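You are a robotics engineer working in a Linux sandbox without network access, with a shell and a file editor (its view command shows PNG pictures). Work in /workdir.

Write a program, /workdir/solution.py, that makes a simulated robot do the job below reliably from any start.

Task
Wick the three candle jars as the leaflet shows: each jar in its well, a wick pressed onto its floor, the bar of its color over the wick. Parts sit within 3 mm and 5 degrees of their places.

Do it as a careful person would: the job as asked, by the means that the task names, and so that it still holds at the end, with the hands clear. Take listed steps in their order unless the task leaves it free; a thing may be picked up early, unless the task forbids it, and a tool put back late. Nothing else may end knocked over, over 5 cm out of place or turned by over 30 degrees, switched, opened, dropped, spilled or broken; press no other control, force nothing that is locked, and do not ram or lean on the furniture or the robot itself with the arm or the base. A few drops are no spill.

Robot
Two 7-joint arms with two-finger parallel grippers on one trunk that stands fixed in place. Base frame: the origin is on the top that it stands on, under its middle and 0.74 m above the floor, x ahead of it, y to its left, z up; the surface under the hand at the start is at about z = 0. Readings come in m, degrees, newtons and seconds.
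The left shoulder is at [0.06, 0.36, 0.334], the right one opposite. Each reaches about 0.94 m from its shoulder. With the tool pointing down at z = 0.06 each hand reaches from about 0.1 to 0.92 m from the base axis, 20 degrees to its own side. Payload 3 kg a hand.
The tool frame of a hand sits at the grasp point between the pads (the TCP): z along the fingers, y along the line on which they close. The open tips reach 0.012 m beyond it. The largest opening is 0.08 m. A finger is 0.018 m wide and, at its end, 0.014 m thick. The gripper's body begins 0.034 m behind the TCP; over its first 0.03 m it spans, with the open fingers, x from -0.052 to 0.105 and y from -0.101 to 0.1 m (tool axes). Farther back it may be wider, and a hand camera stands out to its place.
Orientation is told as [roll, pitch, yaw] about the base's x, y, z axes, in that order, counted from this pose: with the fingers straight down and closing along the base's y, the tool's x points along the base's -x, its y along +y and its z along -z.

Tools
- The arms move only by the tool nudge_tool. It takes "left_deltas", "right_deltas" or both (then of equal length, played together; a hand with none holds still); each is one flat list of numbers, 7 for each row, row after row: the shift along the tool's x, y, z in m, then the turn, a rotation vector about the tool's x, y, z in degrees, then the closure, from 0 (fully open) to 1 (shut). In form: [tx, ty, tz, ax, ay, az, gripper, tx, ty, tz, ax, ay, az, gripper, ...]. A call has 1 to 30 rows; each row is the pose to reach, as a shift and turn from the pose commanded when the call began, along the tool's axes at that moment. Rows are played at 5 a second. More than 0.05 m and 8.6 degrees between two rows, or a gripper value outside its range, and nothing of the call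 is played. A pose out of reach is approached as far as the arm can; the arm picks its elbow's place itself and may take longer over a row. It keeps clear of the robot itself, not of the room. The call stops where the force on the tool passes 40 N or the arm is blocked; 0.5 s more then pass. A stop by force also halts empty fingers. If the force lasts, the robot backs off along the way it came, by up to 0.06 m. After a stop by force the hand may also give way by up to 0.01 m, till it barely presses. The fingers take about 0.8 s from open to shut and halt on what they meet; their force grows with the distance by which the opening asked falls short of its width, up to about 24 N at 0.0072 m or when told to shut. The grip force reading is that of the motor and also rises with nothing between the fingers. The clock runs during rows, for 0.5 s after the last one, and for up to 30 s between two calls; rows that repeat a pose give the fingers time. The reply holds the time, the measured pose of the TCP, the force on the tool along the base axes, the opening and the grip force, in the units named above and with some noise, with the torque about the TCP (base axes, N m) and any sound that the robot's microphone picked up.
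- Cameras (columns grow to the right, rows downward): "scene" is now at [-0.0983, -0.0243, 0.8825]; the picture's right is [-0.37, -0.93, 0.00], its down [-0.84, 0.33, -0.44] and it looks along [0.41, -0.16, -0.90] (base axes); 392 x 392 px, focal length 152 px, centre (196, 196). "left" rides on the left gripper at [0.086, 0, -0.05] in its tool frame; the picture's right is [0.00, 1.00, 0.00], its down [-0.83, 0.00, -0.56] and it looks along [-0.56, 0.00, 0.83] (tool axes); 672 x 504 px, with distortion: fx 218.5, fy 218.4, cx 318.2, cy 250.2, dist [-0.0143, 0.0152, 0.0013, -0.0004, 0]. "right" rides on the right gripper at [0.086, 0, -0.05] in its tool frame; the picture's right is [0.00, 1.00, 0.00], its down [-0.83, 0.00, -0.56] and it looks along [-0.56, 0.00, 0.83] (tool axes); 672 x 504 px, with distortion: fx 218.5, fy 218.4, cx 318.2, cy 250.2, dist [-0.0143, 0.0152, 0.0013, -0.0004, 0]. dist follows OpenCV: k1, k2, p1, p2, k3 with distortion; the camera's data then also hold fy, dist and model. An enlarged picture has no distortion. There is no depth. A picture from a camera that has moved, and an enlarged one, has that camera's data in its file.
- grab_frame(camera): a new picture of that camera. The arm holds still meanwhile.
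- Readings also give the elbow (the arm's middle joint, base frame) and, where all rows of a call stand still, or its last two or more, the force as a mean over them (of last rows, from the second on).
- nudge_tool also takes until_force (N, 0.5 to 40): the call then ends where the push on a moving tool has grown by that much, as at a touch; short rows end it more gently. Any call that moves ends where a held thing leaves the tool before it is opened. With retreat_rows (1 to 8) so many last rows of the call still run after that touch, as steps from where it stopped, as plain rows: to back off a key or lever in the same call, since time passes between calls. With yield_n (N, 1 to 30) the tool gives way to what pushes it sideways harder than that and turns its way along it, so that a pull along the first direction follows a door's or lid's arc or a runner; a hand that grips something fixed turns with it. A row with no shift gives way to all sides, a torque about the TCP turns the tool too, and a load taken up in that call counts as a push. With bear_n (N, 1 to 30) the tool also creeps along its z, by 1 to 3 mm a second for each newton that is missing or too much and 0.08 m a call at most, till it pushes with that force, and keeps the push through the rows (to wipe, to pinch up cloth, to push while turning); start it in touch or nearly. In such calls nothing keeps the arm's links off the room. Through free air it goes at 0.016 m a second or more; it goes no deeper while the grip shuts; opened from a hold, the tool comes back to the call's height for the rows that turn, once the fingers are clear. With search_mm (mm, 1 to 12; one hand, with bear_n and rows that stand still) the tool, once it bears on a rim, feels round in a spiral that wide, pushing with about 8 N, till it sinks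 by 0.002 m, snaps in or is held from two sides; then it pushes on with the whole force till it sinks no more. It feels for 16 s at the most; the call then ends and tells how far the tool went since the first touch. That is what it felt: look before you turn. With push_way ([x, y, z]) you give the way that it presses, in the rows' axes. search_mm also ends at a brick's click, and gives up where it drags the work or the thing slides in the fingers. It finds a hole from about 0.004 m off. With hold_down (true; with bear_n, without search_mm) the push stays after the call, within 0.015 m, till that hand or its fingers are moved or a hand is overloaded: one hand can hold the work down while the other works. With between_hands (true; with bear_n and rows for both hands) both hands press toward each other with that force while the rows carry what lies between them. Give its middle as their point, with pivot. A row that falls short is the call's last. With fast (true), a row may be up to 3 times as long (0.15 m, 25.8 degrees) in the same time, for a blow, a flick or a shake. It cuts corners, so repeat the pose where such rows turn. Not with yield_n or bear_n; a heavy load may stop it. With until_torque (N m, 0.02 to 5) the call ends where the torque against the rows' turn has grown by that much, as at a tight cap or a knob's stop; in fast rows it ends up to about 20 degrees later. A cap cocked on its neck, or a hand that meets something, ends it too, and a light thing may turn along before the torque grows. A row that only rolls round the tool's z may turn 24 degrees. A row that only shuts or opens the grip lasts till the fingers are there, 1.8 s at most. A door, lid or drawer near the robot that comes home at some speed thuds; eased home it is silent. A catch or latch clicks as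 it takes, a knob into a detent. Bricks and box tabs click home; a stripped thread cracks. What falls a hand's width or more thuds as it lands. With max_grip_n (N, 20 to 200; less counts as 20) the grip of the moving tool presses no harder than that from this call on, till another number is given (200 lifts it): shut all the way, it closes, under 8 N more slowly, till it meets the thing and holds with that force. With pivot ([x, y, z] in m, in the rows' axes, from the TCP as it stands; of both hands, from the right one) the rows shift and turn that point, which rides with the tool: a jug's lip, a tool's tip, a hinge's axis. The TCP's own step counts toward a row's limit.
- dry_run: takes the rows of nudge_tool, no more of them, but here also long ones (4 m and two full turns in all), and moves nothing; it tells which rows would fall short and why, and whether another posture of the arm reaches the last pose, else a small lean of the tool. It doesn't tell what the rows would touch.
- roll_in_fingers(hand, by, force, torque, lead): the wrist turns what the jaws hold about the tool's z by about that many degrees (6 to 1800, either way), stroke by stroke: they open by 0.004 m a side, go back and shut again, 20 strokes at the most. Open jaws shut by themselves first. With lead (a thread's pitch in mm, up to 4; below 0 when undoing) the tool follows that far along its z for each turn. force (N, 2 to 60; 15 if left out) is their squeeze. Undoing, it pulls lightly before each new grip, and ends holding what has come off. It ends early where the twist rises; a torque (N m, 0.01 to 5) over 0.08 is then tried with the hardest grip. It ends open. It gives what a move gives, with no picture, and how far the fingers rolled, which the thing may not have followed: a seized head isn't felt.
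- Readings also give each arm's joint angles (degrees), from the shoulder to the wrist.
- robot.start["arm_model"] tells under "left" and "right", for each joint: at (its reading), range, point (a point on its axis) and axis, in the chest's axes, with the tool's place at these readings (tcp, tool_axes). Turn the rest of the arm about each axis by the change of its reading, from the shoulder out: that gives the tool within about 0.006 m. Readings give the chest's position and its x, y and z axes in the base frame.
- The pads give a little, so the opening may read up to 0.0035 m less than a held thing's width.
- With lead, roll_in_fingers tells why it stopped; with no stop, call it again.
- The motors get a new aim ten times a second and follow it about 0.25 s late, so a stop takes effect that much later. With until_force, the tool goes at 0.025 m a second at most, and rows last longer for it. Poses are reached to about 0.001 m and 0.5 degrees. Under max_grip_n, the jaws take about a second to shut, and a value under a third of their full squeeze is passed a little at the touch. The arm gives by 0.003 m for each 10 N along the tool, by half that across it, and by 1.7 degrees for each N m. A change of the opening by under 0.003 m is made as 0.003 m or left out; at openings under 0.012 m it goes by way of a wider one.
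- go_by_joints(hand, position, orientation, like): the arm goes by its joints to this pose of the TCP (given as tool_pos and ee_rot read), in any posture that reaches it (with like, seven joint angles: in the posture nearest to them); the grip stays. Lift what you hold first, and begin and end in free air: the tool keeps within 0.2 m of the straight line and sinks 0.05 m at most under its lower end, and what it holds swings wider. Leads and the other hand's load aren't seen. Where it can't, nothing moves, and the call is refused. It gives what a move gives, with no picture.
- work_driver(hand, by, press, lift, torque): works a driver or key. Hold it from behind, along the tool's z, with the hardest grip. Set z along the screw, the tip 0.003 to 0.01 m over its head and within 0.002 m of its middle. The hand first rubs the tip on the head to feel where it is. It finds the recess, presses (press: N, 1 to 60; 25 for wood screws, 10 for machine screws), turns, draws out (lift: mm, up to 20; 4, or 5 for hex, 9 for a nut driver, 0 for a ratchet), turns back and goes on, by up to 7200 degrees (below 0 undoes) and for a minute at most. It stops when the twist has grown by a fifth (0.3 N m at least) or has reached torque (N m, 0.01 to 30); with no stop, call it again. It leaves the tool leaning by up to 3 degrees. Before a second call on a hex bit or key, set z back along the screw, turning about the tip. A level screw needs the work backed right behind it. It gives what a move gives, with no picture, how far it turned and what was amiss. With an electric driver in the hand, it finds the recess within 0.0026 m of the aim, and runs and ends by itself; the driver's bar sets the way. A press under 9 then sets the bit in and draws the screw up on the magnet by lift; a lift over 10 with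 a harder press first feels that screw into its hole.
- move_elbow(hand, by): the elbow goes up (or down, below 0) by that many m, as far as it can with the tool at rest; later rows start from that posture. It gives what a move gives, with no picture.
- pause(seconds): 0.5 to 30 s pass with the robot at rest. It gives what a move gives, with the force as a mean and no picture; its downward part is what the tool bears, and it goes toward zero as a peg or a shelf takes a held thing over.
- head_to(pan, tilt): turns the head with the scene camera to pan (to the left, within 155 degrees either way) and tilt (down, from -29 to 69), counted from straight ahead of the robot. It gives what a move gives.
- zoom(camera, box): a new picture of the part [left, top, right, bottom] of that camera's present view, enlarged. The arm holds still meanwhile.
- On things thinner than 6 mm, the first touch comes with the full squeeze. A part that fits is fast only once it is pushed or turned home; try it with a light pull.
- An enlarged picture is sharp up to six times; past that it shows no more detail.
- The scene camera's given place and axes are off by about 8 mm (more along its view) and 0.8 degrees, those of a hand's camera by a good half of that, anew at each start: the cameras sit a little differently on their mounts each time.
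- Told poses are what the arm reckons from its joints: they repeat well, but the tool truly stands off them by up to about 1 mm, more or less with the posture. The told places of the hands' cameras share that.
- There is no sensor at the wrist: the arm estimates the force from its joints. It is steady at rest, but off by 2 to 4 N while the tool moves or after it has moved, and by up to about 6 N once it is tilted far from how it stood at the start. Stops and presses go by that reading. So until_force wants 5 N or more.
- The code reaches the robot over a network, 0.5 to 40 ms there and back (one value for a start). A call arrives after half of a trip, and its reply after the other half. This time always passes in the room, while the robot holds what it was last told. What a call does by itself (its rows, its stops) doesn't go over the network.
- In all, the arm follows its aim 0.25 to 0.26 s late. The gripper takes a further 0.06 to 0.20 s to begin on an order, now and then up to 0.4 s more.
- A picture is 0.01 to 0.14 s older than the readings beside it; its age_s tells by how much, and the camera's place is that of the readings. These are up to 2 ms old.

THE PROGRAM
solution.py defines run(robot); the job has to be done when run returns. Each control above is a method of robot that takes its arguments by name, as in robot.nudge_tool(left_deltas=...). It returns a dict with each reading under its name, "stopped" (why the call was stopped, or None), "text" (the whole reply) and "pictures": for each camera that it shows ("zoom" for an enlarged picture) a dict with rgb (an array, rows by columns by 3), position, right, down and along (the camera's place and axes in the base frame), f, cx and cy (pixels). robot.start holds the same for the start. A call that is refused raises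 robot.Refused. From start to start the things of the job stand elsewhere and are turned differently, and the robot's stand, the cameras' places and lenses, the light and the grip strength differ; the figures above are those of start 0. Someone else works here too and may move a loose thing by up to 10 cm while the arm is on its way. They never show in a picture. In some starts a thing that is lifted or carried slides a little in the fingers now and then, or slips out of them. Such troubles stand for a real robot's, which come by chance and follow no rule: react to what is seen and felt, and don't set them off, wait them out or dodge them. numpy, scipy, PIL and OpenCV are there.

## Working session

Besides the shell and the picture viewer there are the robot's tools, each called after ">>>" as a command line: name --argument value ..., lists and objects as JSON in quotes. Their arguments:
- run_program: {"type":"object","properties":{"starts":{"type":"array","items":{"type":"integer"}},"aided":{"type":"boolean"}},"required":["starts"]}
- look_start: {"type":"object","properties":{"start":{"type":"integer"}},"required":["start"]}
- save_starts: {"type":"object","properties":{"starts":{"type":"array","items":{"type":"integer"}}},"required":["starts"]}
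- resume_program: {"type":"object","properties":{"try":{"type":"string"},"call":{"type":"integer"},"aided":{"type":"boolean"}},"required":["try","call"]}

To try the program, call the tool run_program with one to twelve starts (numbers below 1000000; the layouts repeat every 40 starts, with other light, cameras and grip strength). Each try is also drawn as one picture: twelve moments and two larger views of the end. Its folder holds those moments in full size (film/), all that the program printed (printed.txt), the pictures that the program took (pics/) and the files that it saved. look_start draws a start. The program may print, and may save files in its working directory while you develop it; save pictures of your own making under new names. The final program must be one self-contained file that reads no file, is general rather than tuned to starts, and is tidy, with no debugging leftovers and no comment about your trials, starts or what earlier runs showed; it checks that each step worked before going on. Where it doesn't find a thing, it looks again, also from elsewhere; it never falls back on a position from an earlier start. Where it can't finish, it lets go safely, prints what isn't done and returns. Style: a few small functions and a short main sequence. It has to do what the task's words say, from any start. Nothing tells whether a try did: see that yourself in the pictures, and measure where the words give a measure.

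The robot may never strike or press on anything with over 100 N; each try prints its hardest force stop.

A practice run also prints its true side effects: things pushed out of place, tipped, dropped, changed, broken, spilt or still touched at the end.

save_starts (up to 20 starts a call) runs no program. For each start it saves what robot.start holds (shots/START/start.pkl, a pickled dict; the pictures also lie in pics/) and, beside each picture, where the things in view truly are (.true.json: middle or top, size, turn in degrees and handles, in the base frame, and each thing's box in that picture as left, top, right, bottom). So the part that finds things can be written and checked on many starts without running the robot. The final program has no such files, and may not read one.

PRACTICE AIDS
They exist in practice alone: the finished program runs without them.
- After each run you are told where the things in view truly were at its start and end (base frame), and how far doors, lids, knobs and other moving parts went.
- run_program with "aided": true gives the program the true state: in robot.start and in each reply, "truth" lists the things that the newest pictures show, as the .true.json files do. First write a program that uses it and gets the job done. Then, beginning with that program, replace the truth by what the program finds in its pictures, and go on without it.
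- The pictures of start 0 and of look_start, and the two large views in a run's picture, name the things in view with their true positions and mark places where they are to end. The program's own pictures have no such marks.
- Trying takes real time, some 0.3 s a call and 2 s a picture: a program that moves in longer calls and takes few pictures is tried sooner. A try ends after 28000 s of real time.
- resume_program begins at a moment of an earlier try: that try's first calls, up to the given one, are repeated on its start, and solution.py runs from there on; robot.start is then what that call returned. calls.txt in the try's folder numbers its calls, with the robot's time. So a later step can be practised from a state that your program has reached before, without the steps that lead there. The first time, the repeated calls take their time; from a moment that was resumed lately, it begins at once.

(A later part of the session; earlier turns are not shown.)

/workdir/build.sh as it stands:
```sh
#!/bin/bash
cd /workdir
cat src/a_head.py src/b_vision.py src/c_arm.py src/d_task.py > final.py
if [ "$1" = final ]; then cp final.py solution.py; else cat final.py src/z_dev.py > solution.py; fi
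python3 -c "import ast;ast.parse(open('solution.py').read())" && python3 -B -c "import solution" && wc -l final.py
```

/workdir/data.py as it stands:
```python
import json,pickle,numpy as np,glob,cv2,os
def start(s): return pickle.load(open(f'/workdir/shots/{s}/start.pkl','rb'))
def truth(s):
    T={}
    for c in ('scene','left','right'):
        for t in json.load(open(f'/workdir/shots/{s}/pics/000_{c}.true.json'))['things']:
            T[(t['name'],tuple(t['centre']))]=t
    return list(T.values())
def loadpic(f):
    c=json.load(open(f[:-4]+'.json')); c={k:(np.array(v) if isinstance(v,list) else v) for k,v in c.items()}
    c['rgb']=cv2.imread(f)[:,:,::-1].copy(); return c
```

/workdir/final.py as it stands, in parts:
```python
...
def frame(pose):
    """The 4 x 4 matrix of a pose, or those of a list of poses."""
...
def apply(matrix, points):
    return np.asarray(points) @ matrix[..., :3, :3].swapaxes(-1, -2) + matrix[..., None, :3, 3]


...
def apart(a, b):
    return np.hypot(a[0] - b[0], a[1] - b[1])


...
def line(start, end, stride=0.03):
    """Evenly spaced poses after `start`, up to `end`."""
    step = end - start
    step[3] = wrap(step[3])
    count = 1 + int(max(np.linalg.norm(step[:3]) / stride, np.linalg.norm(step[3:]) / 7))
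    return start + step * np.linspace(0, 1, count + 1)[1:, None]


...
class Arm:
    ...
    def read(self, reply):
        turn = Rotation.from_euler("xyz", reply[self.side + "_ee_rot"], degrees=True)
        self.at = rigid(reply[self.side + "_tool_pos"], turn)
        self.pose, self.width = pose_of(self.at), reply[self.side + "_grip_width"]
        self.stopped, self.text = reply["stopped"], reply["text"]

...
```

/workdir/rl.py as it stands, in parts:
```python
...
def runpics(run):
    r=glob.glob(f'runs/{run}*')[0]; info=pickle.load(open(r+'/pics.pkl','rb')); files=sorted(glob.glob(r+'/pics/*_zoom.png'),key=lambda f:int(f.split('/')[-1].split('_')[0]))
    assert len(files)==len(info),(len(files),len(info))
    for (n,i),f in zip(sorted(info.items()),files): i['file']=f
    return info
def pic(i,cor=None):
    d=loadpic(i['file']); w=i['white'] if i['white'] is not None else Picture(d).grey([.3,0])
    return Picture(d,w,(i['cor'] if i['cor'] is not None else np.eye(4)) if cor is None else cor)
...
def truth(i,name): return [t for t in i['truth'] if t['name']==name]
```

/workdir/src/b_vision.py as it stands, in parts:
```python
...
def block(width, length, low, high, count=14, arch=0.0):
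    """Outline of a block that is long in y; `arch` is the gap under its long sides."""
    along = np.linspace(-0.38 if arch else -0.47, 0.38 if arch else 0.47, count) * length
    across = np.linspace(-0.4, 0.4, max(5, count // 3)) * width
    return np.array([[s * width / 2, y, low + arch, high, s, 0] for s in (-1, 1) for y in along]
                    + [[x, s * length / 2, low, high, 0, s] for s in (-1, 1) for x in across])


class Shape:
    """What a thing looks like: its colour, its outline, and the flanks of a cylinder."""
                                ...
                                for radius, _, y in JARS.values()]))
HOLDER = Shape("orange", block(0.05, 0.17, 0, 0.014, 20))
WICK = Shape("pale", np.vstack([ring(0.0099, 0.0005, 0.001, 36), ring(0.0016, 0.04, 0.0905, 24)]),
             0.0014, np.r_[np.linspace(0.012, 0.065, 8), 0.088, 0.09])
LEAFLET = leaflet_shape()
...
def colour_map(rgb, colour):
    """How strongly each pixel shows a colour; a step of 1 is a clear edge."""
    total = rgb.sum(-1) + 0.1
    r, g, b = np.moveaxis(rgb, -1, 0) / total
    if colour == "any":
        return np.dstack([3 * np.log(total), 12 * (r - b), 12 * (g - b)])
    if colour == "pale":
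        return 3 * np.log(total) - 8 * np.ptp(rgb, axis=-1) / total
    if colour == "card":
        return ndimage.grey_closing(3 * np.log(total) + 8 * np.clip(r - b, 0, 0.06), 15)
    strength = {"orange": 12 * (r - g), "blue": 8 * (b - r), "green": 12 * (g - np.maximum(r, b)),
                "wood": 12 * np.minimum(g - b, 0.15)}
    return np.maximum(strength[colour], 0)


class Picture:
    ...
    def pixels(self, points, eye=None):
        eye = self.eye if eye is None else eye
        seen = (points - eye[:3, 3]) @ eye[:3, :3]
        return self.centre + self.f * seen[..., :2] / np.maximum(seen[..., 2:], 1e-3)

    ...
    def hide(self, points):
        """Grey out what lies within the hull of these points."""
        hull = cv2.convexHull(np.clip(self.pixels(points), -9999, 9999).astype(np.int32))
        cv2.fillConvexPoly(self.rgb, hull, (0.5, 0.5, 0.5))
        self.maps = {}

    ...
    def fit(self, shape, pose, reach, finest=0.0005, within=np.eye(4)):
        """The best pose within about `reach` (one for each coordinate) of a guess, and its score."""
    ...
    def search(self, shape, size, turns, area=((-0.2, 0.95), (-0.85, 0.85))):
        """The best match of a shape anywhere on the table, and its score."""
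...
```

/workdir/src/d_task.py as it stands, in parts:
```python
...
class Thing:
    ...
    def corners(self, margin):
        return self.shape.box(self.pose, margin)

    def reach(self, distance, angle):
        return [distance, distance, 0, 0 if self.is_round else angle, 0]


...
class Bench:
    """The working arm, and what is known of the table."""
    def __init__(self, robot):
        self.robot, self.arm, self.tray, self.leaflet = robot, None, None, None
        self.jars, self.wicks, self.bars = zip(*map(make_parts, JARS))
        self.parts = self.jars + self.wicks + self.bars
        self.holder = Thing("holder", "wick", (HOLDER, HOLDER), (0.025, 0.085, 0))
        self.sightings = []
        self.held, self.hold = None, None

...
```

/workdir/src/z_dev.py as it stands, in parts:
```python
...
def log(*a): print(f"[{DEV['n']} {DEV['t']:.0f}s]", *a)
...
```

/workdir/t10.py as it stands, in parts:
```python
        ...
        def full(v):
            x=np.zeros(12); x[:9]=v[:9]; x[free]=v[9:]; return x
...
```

View /workdir/v.png

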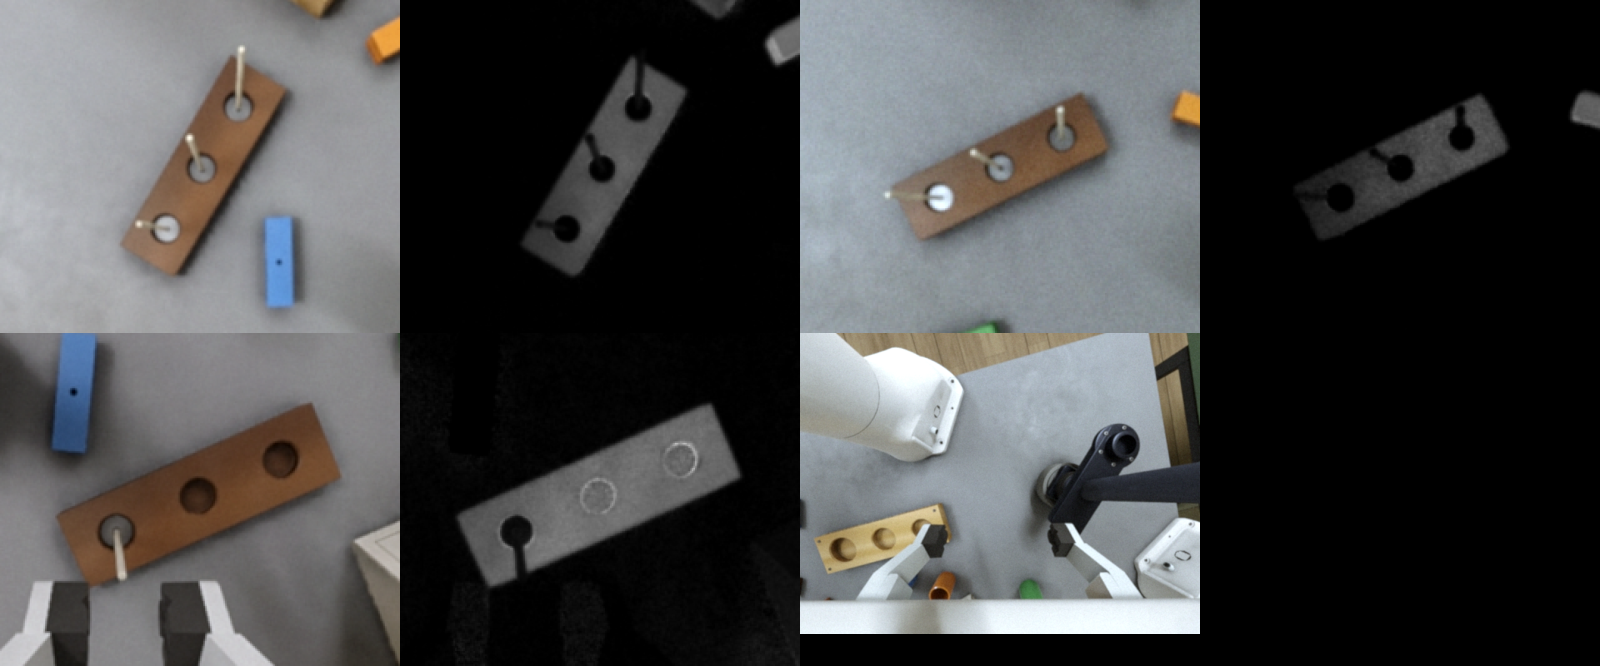

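```bash
cd /workdir; cat > slides.py <<'EOF'
import re,glob,sys,numpy as np
for f in sorted(sum([glob.glob(f'runs/{r}*/printed.txt')+glob.glob(f'runs/{r}*/log.txt') for r in sys.argv[1:]],[])):
    last=''
    for l in open(f):
        if 'taken' in l: last=' '.join(l.split()[3:5])
        m=re.search(r'hold slide \[([^\]]*)\] score (\S+) e\[([^\]]*)\]',l)
        if m:
            s=np.array(m[1].split(),float); e=np.array(m[3].split(),float)
            if abs(s[:3]).max()>.0016 or abs(s[4])>1.6 or abs(e[:2]).max()>1.6 or abs(e[2]+.5)>1.6: print(f[5:16],l.split()[0],last,s*[1000,1000,1000,1,1],m[2],e,re.findall('TILT \d+',l))
        if 'Trying' in l and 'keep its' not in l: print(f[5:16],l.strip())
EOF
python3 slides.py 014; grep -v dry runs/014_start12/printed.txt | cut -c1-200 | grep -E "grip |made|taken" ; grep -h "\] tray \[" runs/014*/printed.txt
```

```text
014_start1/ [195 orange bar [-0.8 -0.4 -2.   0.   2. ] 0.91 [ 0.6  0.3 -1.3] ['TILT 2']
014_start1/ [234 green bar [-2.9 -0.4 -4.5  0.   1.5] 0.88 [-0.1  0.5 -0.4] ['TILT 2']
014_start12 Trying again: the arm finds no clear way.
014_start12 Trying again: the arm finds no clear way.
014_start12 Trying again: the arm finds no clear way.
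014_start12 Trying again: the arm finds no clear way.
014_start12 Trying again: the arm finds no clear way.
014_start12 [327 green bar [-2.   0.  -3.5  0.   0. ] 0.90 [ 0.2 -0.6 -0.7] []
014_start13 [112 orange wick [-1.   0.4  5.5  0.  -1. ] 0.84 [-2.8  0.1  4.7] []
014_start13 [115 orange wick [-0.  0. -0.  0.  0.] 0.88 [-2.6  0.7  3.9] ['TILT 1']
014_start13 [119 orange wick [-0.4  0.4  1.   0.   0. ] 0.85 [-3.2  0.3  5.5] ['TILT 1']
014_start13 [122 orange wick [ 1.1  0.  -3.   0.   0.5] 0.90 [-1.4  0.7  3. ] ['TILT 1']
014_start13 [140 green wick [-0.8  0.4  5.   0.  -1. ] 0.84 [-2.2  2.1  4.6] []
014_start13 [143 green wick [-0.3  0.  -1.5  0.   0.5] 0.80 [-1.5  1.9  2.4] ['TILT 1']
014_start13 [161 blue wick [-1.8  0.4  5.5  0.  -1. ] 0.80 [-1.6  3.3  4.5] []
014_start13 [164 blue wick [ 0.4 -0.4 -0.   0.   0. ] 0.69 [-1.9  2.4  5. ] ['TILT 1']
014_start13 [168 blue wick [ 0.2  0.  -0.   0.   0. ] 0.65 [-2.3  1.8  4.3] ['TILT 1']
014_start13 [171 blue wick [-0.3  0.  -1.   0.   0.5] 0.69 [-1.5  2.1  4.2] ['TILT 1']
014_start13 [175 blue wick [-0.5  0.  -1.   0.   0.5] 0.69 [-1.3  1.6  3.4] ['TILT 1']
014_start13 [178 blue wick [ 0.4  0.4 -0.5  0.   0. ] 0.69 [-1.   1.4  1.9] ['TILT 1']
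014_start13 [186 blue wick [-0.9  0.   0.   0.   0.5] 0.72 [-1.2  2.3  2.7] ['TILT 1']
014_start13 [189 blue wick [ 0.3 -0.4 -0.5  0.   0.5] 0.73 [-1.5  1.8  1.7] []
014_start13 Trying again: the blue wick does not go home.
014_start3/ [51 orange jar [-0.2  0.  -0.   0.   0. ] 0.84 [-2.   0.1 -0.3] []
014_start7/ [140 green wick [-1.1  0.   3.   0.  -0.5] 0.86 [-1.7 -0.2  2.5] []
014_start7/ [143 green wick [ 0.4  0.  -0.   0.   0. ] 0.88 [-1.7  0.1  2.3] ['TILT 1']
014_start7/ [162 blue wick [-1.4  0.   5.   0.   0. ] 0.80 [-1.9  0.6  4.6] []
014_start7/ [165 blue wick [ 0.9 -0.4 -2.   0.  -0.5] 0.78 [-0.9 -0.1  2.6] []
014_start8/ Trying again: the blue jar is not in the fingers.
014_start8/ [240 blue bar [-0.6 -0.4 -2.   0.   0.5] 0.93 [-0.2  0.5 -1. ] []
[36 46s] grip orange jar [ 0.5133  0.328   0.036   0.     30.    ] polar [ 0.4545 -4.0343  0.036   4.0343 30.    ] merit 0.013997721808856722
[42 53s] taken orange jar [0.5134 0.328  0.     0.     0.    ] score 0.89 e[ 0.4 -1.  -0.5] w 0.0446 hold [  0.0184   0.      -0.0311  -0.1727 -30.3001]
[69 79s] grip green jar [  0.415    0.2522   0.048  345.      30.    ] polar [  0.371  -16.8938   0.048    1.8938  30.    ] merit 0.013999497902254089
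[78 89s] taken green jar [  0.4148   0.2522   0.     345.       0.    ] score 0.78 e[-0.2 -0.8 -0.5] w 0.05 hold [  0.0238   0.      -0.0416  -0.     -29.8   ]
[99 108s] grip blue jar [ 0.4541  0.3666  0.06    0.     30.    ] polar [ 0.3942  0.9618  0.06   -0.9618 30.    ] merit 0.013999870481393473
[105 116s] taken blue jar [0.4545 0.3669 0.     0.     0.    ] score 0.81 e[ 0.5 -0.1 -0.5] w 0.0569 hold [  0.0295   0.      -0.0519   0.0866 -30.0001]
[121 132s] grip orange wick [  0.2269   0.0258   0.088  300.      30.    ] polar [  0.3735 -63.4615   0.088    3.4615  30.    ] merit 0.013998322702034542
[127 139s] taken orange wick [  0.2266   0.026    0.006  300.       0.    ] score 0.92 e[ 0.6 -0.  -0.8] w 0.0025 hold [  0.041    0.      -0.0711  -0.2606 -29.6997]
[143 157s] grip green wick [  0.1817  -0.0056   0.088  300.      30.    ] polar [  0.3853 -71.5856   0.088   11.5856  30.    ] merit 0.013981233456900126
[149 164s] taken green wick [  0.1815  -0.0053   0.006  300.       0.    ] score 0.93 e[ 0.5 -0.3 -0.8] w 0.0025 hold [  0.0405   0.      -0.0713  -0.2601 -29.9001]
[165 182s] grip blue wick [  0.1365  -0.037    0.088  285.      30.    ] polar [  0.4043 -79.0907   0.088    4.0907  30.    ] merit 0.013997657613886804
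[171 189s] taken blue wick [  0.1363  -0.0368   0.006  285.       0.    ] score 0.89 e[ 0.3 -0.8 -0.7] w 0.0025 hold [  0.0408   0.      -0.0719   0.0868 -29.7998]
[187 209s] grip orange bar [  0.296    0.0525   0.018  208.9688  15.    ] polar [  0.3876 -52.4941   0.018  -98.5371  15.    ] merit 0.011694972306608433
[193 216s] taken orange bar [  0.3129   0.0637   0.     119.4375   0.    ] score 0.99 e[ 0.9 -0.3 -0.5]y0.4 w 0.0194 hold [ -0.0145   0.      -0.0227 -89.7042   0.1166]
[198 224s] made room [ 0.3393 -0.0237  0.0001 81.0599  0.    ]
[201 229s] grip orange bar [  0.3395  -0.0286   0.0181 260.9036  48.    ] polar [  0.4787 -54.2794   0.0181 -44.817   48.    ] merit 0.012279779182675695
[207 236s] taken orange bar [ 0.3401 -0.0239  0.0001 81.1849  0.    ] score 1.00 e[ 1.1  0.1 -0.4]y0.2 w 0.058 hold [   0.0107    0.       -0.015  -179.8758   47.7994]
[216 248s] grip orange bar [  0.3396  -0.0296   0.0183 261.4505  48.    ] polar [  0.4796 -54.3327   0.0183 -44.2168  48.    ] merit 0.012285537412825735
[222 256s] taken orange bar [ 0.3404 -0.0243  0.0003 81.5442  0.    ] score 1.00 e[ 0.4  0.7 -0.2]y-0.5 w 0.058 hold [  0.0104   0.      -0.0148 179.8285  47.8997]
[231 269s] grip orange bar [  0.3406  -0.0293   0.0184 261.1536  48.    ] polar [  0.4799 -54.2121   0.0184 -44.6343  48.    ] merit 0.011748697809979494
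[238 277s] taken orange bar [ 0.3412 -0.0246  0.0004 81.6224  0.    ] score 1.00 e[ 1.2  0.4 -0.1]y-0.4 w 0.058 hold [  0.0111   0.      -0.0149 179.948   48.0002]
[247 290s] grip orange bar [  0.3416  -0.0304   0.0181 261.2317  48.    ] polar [  0.4813 -54.1955   0.0181 -44.5728  48.    ] merit 0.010910762199844687
[253 297s] taken orange bar [ 0.3418 -0.0254  0.0001 81.6067  0.    ] score 1.00 e[ 0.8  0.6 -0.4]y-0.4 w 0.058 hold [  0.0102   0.      -0.0152 179.8709  48.0998]
[262 310s] grip orange bar [  0.3416  -0.0306   0.0181 260.3605  48.    ] polar [  0.4815 -54.2121   0.0181 -45.4274  48.    ] merit 0.011122903880965325
[268 317s] taken orange bar [ 0.342  -0.0256  0.0001 81.2043  0.    ] score 1.00 e[ 1.   0.4 -0.4]y0.2 w 0.058 hold [  0.0107   0.      -0.0149 179.869   48.0005]
[277 330s] grip orange bar [  0.3423  -0.0308   0.0186 260.6574  48.    ] polar [  0.4821 -54.1615   0.0186 -45.181   48.    ] merit 0.010403234857130399
[283 337s] taken orange bar [ 0.3427 -0.0258  0.0006 81.1262  0.    ] score 1.00 e[0.7 0.2 0.1]y0.1 w 0.058 hold [   0.0102    0.       -0.015  -179.9156   47.9996]
[302 365s] grip green bar [  0.038    0.1804   0.018  326.4375  39.    ] polar [  0.1809 -96.9939   0.018   63.4314  39.    ] merit 0.005081729307963461
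[308 372s] taken green bar [ 0.0475  0.1738  0.     57.5625  0.    ] score 0.97 e[ 0.5 -0.2 -0.5]y0.6 w 0.0194 hold [ 0.0205  0.     -0.0069 89.9998 -0.0781]
[313 382s] made room [  0.2074  -0.0918   0.003  107.9998  -0.    ]
[316 386s] grip green bar [  0.2095  -0.0957   0.021  287.8436  30.    ] polar [  0.4796 -71.8411   0.021   -0.3153  30.    ] merit 0.013999986083097235
[324 395s] taken green bar [  0.2078  -0.0902   0.003  108.1248   0.    ] score 0.93 e[-0.2  1.8  2.5]y0.1 w 0.0637 hold [   0.0061    0.       -0.0181 -179.8919   30.0003]
[18 23s] calib [-0.0003  0.0007  0.0029] [0.1525 0.6652 0.2402] tray [  0.2775   0.2605   0.     134.9141   0.    ] leaflet [  0.5147   0.1336   0.     -37.9375   0.    ] res mm [0.2 0.1 0.2 0.2 0.4 0.2 0.4 0.3 0.2 0.1 0.2 0.1 0.2 0.2 0.1 0.1]
[30 37s] calib [-0.0003  0.0004  0.003 ] [0.1191 0.6672 0.2407] tray [  0.2775   0.2605   0.     134.9237   0.    ] leaflet [  0.5147   0.1337   0.     -37.9375   0.    ] res mm [0.2 0.1 0.2 0.3 0.3 0.2 0.3 0.3 0.3 0.1 0.3 0.1 0.2 0.2 0.2 0.1 0.3 0.2 0.  0.1]
[33 39s] tray [  0.2775   0.2605   0.     134.9237   0.    ]
[18 22s] calib [-0.0026  0.0002 -0.0026] [0.1105 0.2057 0.4277] tray [ 0.3056 -0.2889  0.     44.7722  0.    ] leaflet [ 0.5212 -0.1516  0.     59.375   0.    ] res mm [0.5 0.7 0.5 0.2 0.1 0.4 0.7 0.3 0.3 0.2 0.1 0.2 0.1]
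[18 22s] calib [ 0.0038 -0.0017  0.0037] [ 0.826  -0.0596  0.1967] tray [ 0.3056 -0.2889  0.     44.9976  0.    ] leaflet [ 0.5378 -0.1736  0.     48.6875  0.    ] res mm [0.5 0.2 0.2 0.3 0.3 0.3 0.2 0.3 0.2 0.2 0.1 0.3 0.2 0.2]
[33 41s] calib [ 0.004  -0.0014  0.0038] [ 0.9178 -0.0824  0.2151] tray [ 0.3056 -0.289   0.     44.9606  0.    ] leaflet [ 0.5378 -0.1737  0.     48.6875  0.    ] res mm [0.5 0.2 0.1 0.3 0.3 0.3 0.2 0.3 0.6 0.3 0.1 0.4 0.2 0.3 0.2 0.4 0.9 0.3 0.1 0.4 0.1]
[36 43s] tray [  0.3056  -0.289    0.     224.9606   0.    ]
[18 24s] calib [0.0016 0.0003 0.0032] [-0.3063 -0.3006 -0.5774] tray [  0.2774   0.2599   0.     135.1012   0.    ] leaflet [  0.5447   0.1847   0.     -56.6875   0.    ] res mm [0.3 0.3 0.3 0.2 0.2 0.4 0.3 0.1 0.2 0.2 0.1 0.5 0.1 0.  0.2 0.1]
[30 38s] calib [0.0013 0.0007 0.0033] [-0.2328 -0.2726 -0.4933] tray [  0.2775   0.2599   0.     135.0169   0.    ] leaflet [  0.5448   0.1847   0.     -56.6875   0.    ] res mm [0.4 0.2 0.3 0.1 0.2 0.5 0.4 0.3 0.3 0.1 0.2 0.8 0.3 0.3 0.1 0.2 0.  0.3 0.1 0.3 0.2 0.4 0.1]
[33 41s] tray [  0.2775   0.2599   0.     135.0169   0.    ]
[18 22s] calib [-0.0044  0.0059 -0.0023] [ 0.2596  0.1964 -0.1605] tray [  0.277    0.2614   0.     134.8846   0.    ] leaflet [  0.4693   0.1162   0.     -50.25     0.    ] res mm [0.5 0.1 0.6 0.  0.2 0.3 0.2 0.  0.  0.2 0.4 0.1 0.2 0.1 0.2 0.3]
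[33 42s] calib [-0.004   0.0062 -0.0024] [ 0.2965  0.1378 -0.1856] tray [  0.2769   0.2614   0.     134.9068   0.    ] leaflet [  0.4692   0.1162   0.     -50.25     0.    ] res mm [0.8 0.3 0.8 0.1 0.4 0.2 0.4 0.1 0.3 0.3 0.1 0.6 0.1 0.  0.3 0.2 0.  0.4 0.1 0.3 0.3 0.2 0.1]
[36 44s] tray [  0.2769   0.2614   0.     134.9068   0.    ]
[18 22s] calib [ 0.0013 -0.0016 -0.0016] [-0.2099 -0.6067 -0.3569] tray [ 0.3046 -0.288   0.     45.0651  0.    ] leaflet [ 0.4787 -0.088   0.     33.1875  0.    ] res mm [0.3 0.2 0.7 0.2 0.2 0.1 0.2 0.4 0.4 0.2 0.1 0.1 0.1 0.2]
[33 41s] calib [ 0.001  -0.0019 -0.0018] [-0.2591 -0.5498 -0.3969] tray [ 0.3045 -0.288   0.     45.113   0.    ] leaflet [ 0.4785 -0.0881  0.     33.1875  0.    ] res mm [0.3 0.3 0.6 0.4 0.3 0.3 0.3 0.4 0.6 0.3 0.1 0.1 0.2 0.2 0.1 0.7 0.4 0.3 0.2 0.3 0.2]
[36 43s] tray [  0.3045  -0.288    0.     225.113    0.    ]
[18 22s] calib [-0.0032 -0.0034  0.0016] [-0.2348 -0.0112 -0.105 ] tray [ 0.3055 -0.2884  0.     45.0512  0.    ] leaflet [ 0.5032 -0.1062  0.     60.3125  0.    ] res mm [0.3 0.2 0.1 0.3 0.3 0.3 0.2 0.2 0.2 0.3 0.3 0.2 0.2 0.2]
[30 36s] calib [-0.0028 -0.003   0.0017] [-0.1578 -0.0778 -0.1366] tray [ 0.3055 -0.2885  0.     45.0712  0.    ] leaflet [ 0.5032 -0.1063  0.     60.3125  0.    ] res mm [0.3 0.3 0.2 0.4 0.4 0.3 0.2 0.3 0.2 0.2 0.2 0.2 0.2 0.3 0.1 0.8 0.5 0.1 0.1 0.3 0.2]
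[33 39s] tray [  0.3055  -0.2885   0.     225.0712   0.    ]
[18 23s] calib [ 0.001  -0.0043  0.0099] [-0.1409  0.0938 -0.0902] tray [ 0.2342 -0.2175  0.     45.2455  0.    ] leaflet [ 0.4059 -0.0552  0.     53.8125  0.    ] res mm [0.2 0.2 0.1 0.1 0.1 0.1 0.  0.1]
[33 42s] calib [ 0.0014 -0.0055  0.0093] [-0.3931 -0.0979  0.0847] tray [ 0.234  -0.2178  0.     45.0418  0.    ] leaflet [ 0.4057 -0.0554  0.     53.8125  0.    ] res mm [0.3 0.4 0.2 0.4 0.5 0.4 0.3 0.2 0.2 0.7 0.4 0.6 0.1 0.1]
[36 44s] tray [  0.234   -0.2178   0.     225.0418   0.    ]
[18 23s] calib [ 0.0028  0.0032 -0.0035] [ 0.2219  0.0574 -0.039 ] tray [  0.2767   0.2608   0.     134.9741   0.    ] leaflet [  0.5301   0.1562   0.     -29.6875   0.    ] res mm [0.2 0.4 0.2 0.4 0.5 0.3 0.2 0.2 0.3 0.3 0.1 0.5 0.5 0.2 0.1]
[55 66s] calib [ 0.0032  0.003  -0.0037] [ 0.1773  0.006  -0.0474] tray [  0.2766   0.2608   0.     134.9641   0.    ] leaflet [  0.53     0.1562   0.     -29.6875   0.    ] res mm [0.5 0.6 0.4 0.5 0.5 0.4 0.1 0.3 0.2 0.4 0.1 0.3 0.4 0.2 0.1 0.5 0.3 0.6 0.2 0.1]
[58 69s] tray [  0.2766   0.2608   0.     134.9641   0.    ]
[18 22s] calib [ 0.005  -0.003  -0.0032] [-0.1224  0.0864  0.4211] tray [ 0.3056 -0.2885  0.     44.912   0.    ] leaflet [ 0.4398 -0.0441  0.     58.125   0.    ] res mm [0.4 0.2 0.2 0.2 0.2 0.2 0.1 0.2 0.3 0.1 0.2 0.1 0. ]
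[33 42s] calib [ 0.005  -0.0032 -0.0034] [-0.1457  0.0955  0.3017] tray [ 0.3054 -0.2886  0.     45.0496  0.    ] leaflet [ 0.4396 -0.0443  0.     58.125   0.    ] res mm [0.4 0.6 0.6 0.3 0.3 0.2 0.3 0.4 0.5 0.3 0.3 0.3 0.3 0.4 0.9 0.6 0.5 0.3 0.5 0.2]
[36 44s] tray [  0.3054  -0.2886   0.     225.0496   0.    ]
[18 22s] calib [ 0.0034 -0.0014  0.0044] [ 0.0873 -0.098   0.0128] tray [ 0.3055 -0.2878  0.     44.9316  0.    ] leaflet [ 0.5149 -0.1503  0.     48.625   0.    ] res mm [0.4 0.5 0.5 0.4 0.4 0.3 0.5 0.3 0.3 0.3 0.3 0.6 0.5 0.5 0.4 0.4]
[33 41s] calib [ 0.0036 -0.0013  0.0047] [ 0.1264 -0.1285 -0.0425] tray [ 0.3055 -0.2878  0.     44.9839  0.    ] leaflet [ 0.5149 -0.1503  0.     48.625   0.    ] res mm [0.3 0.5 0.3 0.4 0.3 0.3 0.4 0.2 0.2 0.4 0.3 0.9 0.6 0.5 0.6 0.5 0.1 0.7 0.1 0.1 0.2]
[36 43s] tray [  0.3055  -0.2878   0.     224.9839   0.    ]
[18 22s] calib [-0.0032  0.0033  0.0023] [0.2527 0.0019 0.0071] tray [ 0.3054 -0.2888  0.     44.9591  0.    ] leaflet [ 0.4992 -0.1031  0.     51.9375  0.    ] res mm [0.1 0.2 0.1 0.2 0.1 0.1 0.2 0.1 0.2 0.1 0.1 0.2 0.1]/workdir/slides.py:9: SyntaxWarning: invalid escape sequence '\d'
  if abs(s[:3]).max()>.0016 or abs(s[4])>1.6 or abs(e[:2]).max()>1.6 or abs(e[2]+.5)>1.6: print(f[5:16],l.split()[0],last,s*[1000,1000,1000,1,1],m[2],e,re.findall('TILT \d+',l))
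```

```bash
cd /workdir; grep -v dry runs/014_start8/printed.txt | cut -c1-230 | sed -n '/grip blue jar/,/HOME blue jar/p' | head -20; echo; cut -c1-250 runs/014_start12/printed.txt | sed -n '/^\[207 /,/^\[216 /p'; echo; cut -c1-200 runs/014_start1/printed.txt | grep -v survey | sed -n '/HOME blue wick/,$p' | grep -E "grip|made|dry|taken"
```

```text
[82 98s] grip blue jar [ 0.2392 -0.0845  0.06   60.     30.    ] polar [ 0.3287 56.9594  0.06    3.0406 30.    ] merit 0.01399870581273577
[88 106s]   nudge {} [0.2384, -0.085, 0.0899] [0.1, 29.9, 59.8] w 0.0279 F [-0.4, 0.1, -0.2] [] stopped in row 2 (right hand): the held thing left the tool; the commanded pose is now the measured one
Trying again: the blue jar is not in the fingers.
[89 108s]   nudge {'until_force': 6} [0.2385, -0.0853, 0.0612] [0.1, 29.8, 59.8] w 0.0 F [-0.6, -0.6, 1.2] [] stopped in row 9 (right hand): the force on the tool changed by as much as was asked; the commanded pose now l
[94 118s] survey [0.3005 0.0095 0.2204] blue jar e[-0.3  0.6  0.5] | orange bar e[-1.1 -0.  -0.5]y-2.5 | green bar e[ 0.   1.5 -0.5]y0.3
[97 121s] survey [ 0.2362 -0.0881  0.1207] blue jar e[-0.8  0.1  0.5]
[97 121s] grip blue jar [ 0.2362 -0.0889  0.061  59.5497 30.    ] polar [ 0.3233 56.982   0.061   2.5677 30.    ] merit 0.01399907704420863
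[105 130s] taken blue jar [ 0.2356 -0.0894  0.001  59.5497  0.    ] score 0.79 e[-1.4 -0.4  0.5] w 0.0558 hold [  0.0303   0.      -0.0513  -0.2168 -30.0001]
[108 133s] hold slide [-0.0004  0.0004 -0.0005  0.      0.    ] score 0.84 e[-0.3  0.9 -0.7] at [ 0.3696 -0.3534  0.0989  0.1502 30.1   ]
[111 135s] hold slide [ 0.0004  0.     -0.0005  0.      0.    ] score 0.83 e[-0.3  0.9 -1. ] at [ 0.3702 -0.3534  0.0881  0.2502 30.1   ]
[114 139s]   nudge {'until_force': 6} [0.3698, -0.3538, 0.0706] [-0.1, 30.1, 0.2] w 0.0558 F [-1.2, 0.4, 1.8] [] stopped in row 6 (right hand): the force on the tool changed by as much as was asked; the commanded pose now l
[114 139s] seated, off mm [-0.3 -0.6 -0. ]
[117 142s] HOME blue jar off mm [-0.2 -0.6  0.   0. ] score 0.92 e[ 0.3  0.5 -0.5]

[207 236s] taken orange bar [ 0.3401 -0.0239  0.0001 81.1849  0.    ] score 1.00 e[ 1.1  0.1 -0.4]y0.2 w 0.058 hold [   0.0107    0.       -0.015  -179.8758   47.7994]
Trying again: the arm finds no clear way.
[208 240s]   nudge {'until_force': 6} [0.3396, -0.0286, 0.0183] [0.2, 47.8, -98.5] w 0.058 F [1.1, 2.0, 0.7] [] stopped in row 9 (left hand): the force on the tool changed by as much as was asked; the commanded pose now li
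[213 246s] survey [ 0.3222 -0.1365  0.2198] orange bar e[ 0.7 -0.8 -0.2]y-0.6 | green bar e[ 0.8 -0.3 -0.5]y1.3 | blue bar e[ 0.  -1.3 -0.5]y2.2
[216 248s] survey [ 0.3399 -0.0298  0.078 ] orange bar e[ 0.2 -0.7 -0.2]y-0.5 | blue bar e[-0.1 -2.  -0.5]y1.5

[170 189s] grip orange bar [  0.2871  -0.1639   0.018  245.0625  30.    ] polar [  0.5709 -66.5654   0.018  -48.3721  30.    ] merit 0.013679909494983874
[176 196s] taken orange bar [  0.2944  -0.1455   0.     154.5      0.    ] score 1.00 e[ 0.4  0.5 -0.5]y-0.5 w 0.0196 hold [ -0.0088   0.      -0.0254 -89.9423   0.2309]
[181 204s] made room [  0.2813  -0.1382  -0.     114.25     0.    ]
[184 208s] grip orange bar [  0.2823  -0.1421   0.018  293.8594  30.    ] polar [  0.5491 -66.1236   0.018   -0.017   30.    ] merit 0.013999999959600207
[191 215s] taken orange bar [  0.2803  -0.1377  -0.     114.4219   0.    ] score 0.95 e[-0.7  0.3 -0.5]y0.4 w 0.0578 hold [   0.0055    0.       -0.0176 -179.8943   29.9001]
[207 239s] grip green bar [  0.0524   0.1401   0.018  246.9531  15.    ] polar [  0.22   -91.9868   0.018  -21.06    15.    ] merit 0.006656650433381031
[213 246s] taken green bar [  0.0536   0.1448   0.     156.6719   0.    ] score 0.97 e[ 0.6  0.8 -0.5]y14.7 w 0.0196 hold [  0.0012   0.      -0.0181 -90.0557   0.111 ]
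[214 246s]   dry left hand would fall short: row 6 (row 6: the arm would meet the robot's body; short by 0.026 m and 0.0 degrees; another posture of the arm reaches the last pose)
[215 246s]   dry left hand would fall short: row 8 (row 8: the arm would meet the robot's body; short by 0.017 m and 0.0 degrees; another posture of the arm reaches the last pose)
[221 258s] made room [  0.2391  -0.0416   0.0029 159.1204   0.    ]
[224 262s] grip green bar [  0.2431  -0.0412   0.0209 339.5892  30.    ] polar [  0.441  -65.4667   0.0209  45.0559  30.    ] merit 0.013721450430255647
[231 270s] taken green bar [  0.2376  -0.0386   0.0029 159.4017   0.    ] score 0.92 e[-2.4  1.4  2.4]y0.4 w 0.0636 hold [   0.0051    0.       -0.0184 -179.9985   30.2   ]
[249 288s] grip blue bar [  0.269    0.0753   0.018  311.0625  30.    ] polar [  0.3532 -53.7233   0.018    4.7858  30.    ] merit 0.013996794214135676
[255 295s] taken blue bar [ 0.2558  0.0903  0.     40.9688  0.    ] score 1.00 e[-0.2  0.3 -0.5]y-0.0 w 0.0194 hold [-0.0083  0.     -0.0259 90.4829  0.1532]
[260 305s] made room [  0.2842   0.1105  -0.0001 131.9688   0.    ]
[263 309s] grip blue bar [  0.288    0.1077   0.0179 311.6563  30.    ] polar [  0.3401 -47.9008   0.0179  -0.4429  30.    ] merit 0.013999972533145737
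[270 317s] taken blue bar [  0.2848   0.1114  -0.0001 131.75     0.    ] score 0.97 e[-0.2  0.4 -0.6]y-0.2 w 0.0698 hold [   0.0057    0.       -0.0177 -179.8701   30.0001]
```

```bash
cd /workdir; cat feas.py | head -40; cat drawl.py; python3 drawl.py 12 13 1 5
```

```text
from data import *
import sys,time
exec(open('final.py').read())
np.set_printoptions(precision=3,suppress=True,linewidth=200)
trays=pickle.load(open('trays.pkl','rb'))
class R: pass
def bench_of(s):
    r=R(); r.start=start(s); b=Bench(r); T=truth(s); N={t['name']:t for t in T}
    c,a=trays[s]; side='left' if c[1]>0 else 'right'; b.arm=Arm(r,side)
    b.tray=np.array([*c,0,a-90,0]); 
    if np.cos(np.radians(b.tray[3]))<0: b.tray[3]+=180
    b.tray[3]+=180
    t=N['leaflet']; L=frame([*t['centre'][:2],0,t['yaw']+90,0]); b.leaflet=pose_of(L@frame([-.0965,0,0,0,0]))
    def P(t): return np.array([*t['centre'][:2],0,t['yaw']+90,0])
    for j in b.jars: j.pose=P(N[j.colour+' candle jar'])
    for j in b.bars: j.pose=P(N[j.colour+' centering bar'])
    b.holder.pose=P(N['wick holder'])
    for w,q in zip(b.wicks,sorted(apply(frame(b.holder.pose),SOCKETS),key=lambda q:apart(q,b.tray))): w.pose=np.r_[q,0,0]
    return b
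if __name__=='__main__':
  for s in range(40):
    try: b=bench_of(s)
    except KeyError as e: print(s,'missing',e); continue
    o=f'{s} '; b0=bench_of(s)
    for parts in (b.jars,b.wicks,b.bars):
        for _ in range(3):
            waiting=[p for p in parts if not p.done]
            res=[grips(b,p,p.grasps[0],b.home(p)) for p in waiting]; merits=[r[1] for r in res]
            i=np.argmax(np.minimum(merits,.007)) if parts is b.jars else 0; p=waiting[i]
            if merits[i]<.006:
                o+=f" {p.colour[0]}{p.kind[0]} {merits[i]*1000:.0f}"
                if p.kind=='bar': o+=f" late {[round(grips(b,p,g)[1]*1000) for g in p.grasps[1:]]} early {[round(grips(b0,b0.bars[b.bars.index(p)],g)[1]*1000) for g in p.grasps[1:]]}"
            p.pose=b.home(p); p.done=True
    print(o)
from feas import *
def drawb(b,lab,S=620):
    im=np.full((560,640,3),235,'u1'); sg=-b.arm.sign
    def px(p): p=np.asarray(p); return np.stack([320-(p[...,1]+0.25*sg)*S,480-p[...,0]*S],-1).round().astype(np.int32)
    def box(pose,hx,hy,r,col):
        q=apply(frame(np.r_[pose[:4],0]),[[hx,hy,0],[hx,-hy,0],[-hx,-hy,0],[-hx,hy,0]])
        cv2.fillConvexPoly(im,px(q),col); 
        if r: cv2.polylines(im,[px(q)],True,col,max(1,int(2*r*S)))
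    for o in ROBOT: box(np.array(o[0],float),*o[1:4],(150,150,150))
    box(pose_of(frame(b.leaflet)@frame([.076,0,0,0,0])),.076,.21,0,(255,255,255)); box(b.tray,.044,.145,0,(120,180,220)); box(b.holder.pose,.025,.085,0,(40,60,110))
    C=dict(orange=(0,130,255),green=(0,150,0),blue=(220,90,0))
    for t in b.jars+b.bars: box(t.pose,*t.footprint,C[t.colour])
    for t in b.jars: cv2.circle(im,tuple(px(b.home(t))),int(t.footprint[2]*S),C[t.colour],1)
    cv2.putText(im,lab,(5,25),0,.8,(0,0,0),2); return im
L=[int(a) for a in sys.argv[1:]]
ims=[drawb(bench_of(s),str(s)) for s in L]
while len(ims)%3: ims.append(ims[0]*0)
cv2.imwrite('v.png',np.vstack([np.hstack(ims[k:k+3]) for k in range(0,len(ims),3)]))Traceback (most recent call last):
  File "/workdir/drawl.py", line 16, in <module>
    ims=[drawb(bench_of(s),str(s)) for s in L]
               ~~~~~~~~^^^
  File "/workdir/feas.py", line 17, in bench_of
    b.holder.pose=P(N['wick holder'])
                    ~^^^^^^^^^^^^^^^
KeyError: 'wick holder'
```

View /workdir/v.png

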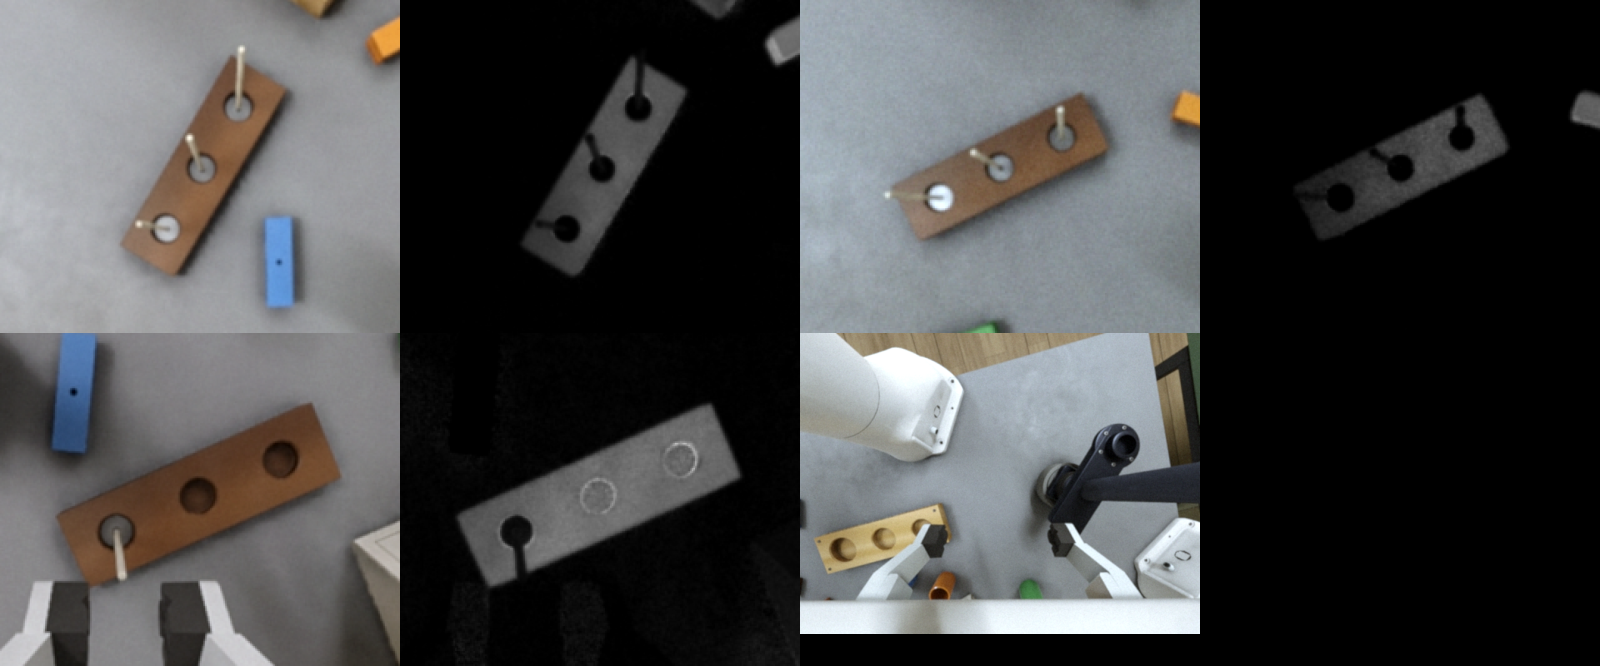

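```bash
cd /workdir; python3 - <<'EOF'
p='src/b_vision.py'; s=open(p).read()
s=s.replace('''HOLDER = Shape("orange", block(0.05, 0.17, 0, 0.014, 20))
''','''HOLDER = (Shape("brown", block(0.05, 0.17, 0, 0.014, 20)), Shape("any", block(0.05, 0.17, 0, 0.014, 20)))
''')
s=s.replace('''"wood": 12 * np.minimum(g - b, 0.15)}''','''"brown": 20 * np.minimum(r - g, 0.1), "wood": 12 * np.minimum(g - b, 0.15)}''')
open(p,'w').write(s)
p='src/d_task.py'; s=open(p).read()
s=s.replace('(HOLDER, HOLDER)','HOLDER')
open(p,'w').write(s)
EOF
./build.sh; cat > t17.py <<'EOF'
from rl import *
import sys
def logtext(r): 
    f=glob.glob(r+'/log.txt') or glob.glob(r+'/printed.txt'); return open(f[0]).read()
def surveys(r):
    txt=logtext(r); seen=[]
    for m in re.finditer(r'\[(\d+) \d+s\] survey \[([^\]]*)\]',txt):
        q=np.array(m[2].split(),float)
        if all(np.linalg.norm(q-s)>.01 for s in seen): seen.append(q); yield int(m[1])
def tname(t): return {'jar': t.colour + ' candle jar', 'bar': t.colour + ' centering bar', 'wick': 'wick', 'holder': 'wick holder'}[t.kind]
if __name__=='__main__':
  rows=[]
  for r in sorted(glob.glob('runs/014*'))[int(sys.argv[1])::2]:
    I=runpics(r[5:]); txt=logtext(r); leaf=np.array(re.findall(r'leaflet \[([^\]]*)\] res',txt)[-1].split(),float)
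    for n in list(surveys(r))[:9]:
        i=I[n]; b=Bench(None); things=[b.holder,*b.jars,*b.bars]; p=pic(i)
        p.hide(apply(frame(leaf), LEAFLET.outline[:, :3]))
        for t in things:
            c=truth(i,tname(t))
            if c: t.pose=np.r_[c[0]['centre'][:2],round(c[0]['centre'][2]-t.shape.height/2,2),c[0]['yaw']+90,0]
        for t in things:
            if t.pose is None or t.pose[2]>.005: continue
            q,s=p.fit(t.shape,t.pose,t.reach(.006,5)); q2,s2=p.fit(t.detail,q,t.reach(.003,3))
            px=p.pixels(t.corners(0)); 
            rows.append(('T',r[9:],n,t.name,s,s2,apart(q,t.pose),apart(q2,t.pose),np.linalg.norm(p.eye[:3,3]-t.pose[:3]),px.min(0),px.max(0)))
        for t in things:
            p=pic(i); p.hide(apply(frame(leaf), LEAFLET.outline[:, :3]))
            if t.pose is not None: p.hide(t.corners(.006))
            size = 2 * max(t.footprint[0], t.footprint[2])
            q,s=p.search(t.shape,size,(0,) if t.is_round else range(0,180,12))
            if q is not None and s>.3:
                q2,s2=p.fit(t.detail,q,t.reach(.003,3)); near=min([u for u in things if u.pose is not None],key=lambda u:apart(u.pose,q),default=None)
                rows.append(('F',r[9:],n,t.name,s,s2,q,near and near.name,near and apart(near.pose,q)))
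  pickle.dump(rows,open(f'rec{sys.argv[1]}.pkl','wb'))
EOF
time (OMP_NUM_THREADS=1 python3 t17.py 0 & OMP_NUM_THREADS=1 python3 t17.py 1; wait)
cat > t18.py <<'EOF'
import pickle,numpy as np,cv2
R=pickle.load(open('rec0.pkl','rb'))+pickle.load(open('rec1.pkl','rb'))
ims=[]
for kind in ('jar','bar','holder'):
    im=np.full((520,520,3),255,'u1')
    for k in range(0,11): cv2.line(im,(10+k*50,10),(10+k*50,510),(220,220,220)); cv2.line(im,(10,510-k*50),(510,510-k*50),(220,220,220))
    for r in R:
        if not r[3].endswith(kind): continue
        if r[0]=='T':
            inview=r[9].min()>0 and r[10][0]<672 and r[10][1]<345 and r[8]<.42
            col=((0,160,0) if inview else (200,200,0)) if r[7]<.006 else (200,0,200)
        else: col=(0,0,255) if (r[8] or 1)>.03 else (0,150,255)
        cv2.circle(im,(int(10+r[4]*500),int(510-r[5]*500)),3,col,-1)
    cv2.putText(im,kind,(20,30),0,.8,(0,0,0),2); ims.append(im)
cv2.imwrite('v.png',np.hstack(ims))
for r in sorted([r for r in R if r[0]=='F'],key=lambda r:-r[4]-r[5])[:14]: print(r[1:4],np.round(r[4:6],2),np.round(r[6][:2],2),r[7],r[8] and round(r[8],3))
EOF
python3 t18.py
```

```text
973 final.py
('start12', 60, 'wick holder') [0.9  0.95] [ 0.18 -0.01] orange bar 0.148
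('start10', 58, 'orange bar') [0.65 0.75] [ 0.37 -0.11] orange jar 0.03
('start3', 24, 'orange bar') [0.62 0.76] [ 0.65 -0.42] wick holder 0.056
('start5', 21, 'orange bar') [0.59 0.74] [ 0.44 -0.36] blue bar 0.102
('start12', 60, 'orange bar') [0.62 0.67] [ 0.2  -0.01] orange bar 0.137
('start6', 27, 'wick holder') [0.5 0.8] [0.71 0.84] blue jar 0.53
('start9', 48, 'orange bar') [0.58 0.71] [ 0.36 -0.18] orange jar 0.021
('start10', 30, 'blue bar') [0.54 0.72] [ 0.4  -0.12] orange jar 0.058
('start3', 63, 'orange bar') [0.52 0.74] [ 0.63 -0.44] wick holder 0.055
('start12', 21, 'wick holder') [0.46 0.77] [-0.19 -0.28] wick holder 0.466
('start10', 55, 'orange bar') [0.51 0.72] [ 0.33 -0.13] orange jar 0.014
('start6', 24, 'orange bar') [0.5  0.71] [ 0.11 -0.06] wick holder 0.055
('start5', 60, 'orange bar') [0.51 0.7 ] [ 0.52 -0.4 ] wick holder 0.055
('start9', 21, 'orange bar') [0.51 0.69] [ 0.35 -0.22] orange jar 0.023
real	1m14.753s
user	2m19.222s
sys	0m4.030s
```

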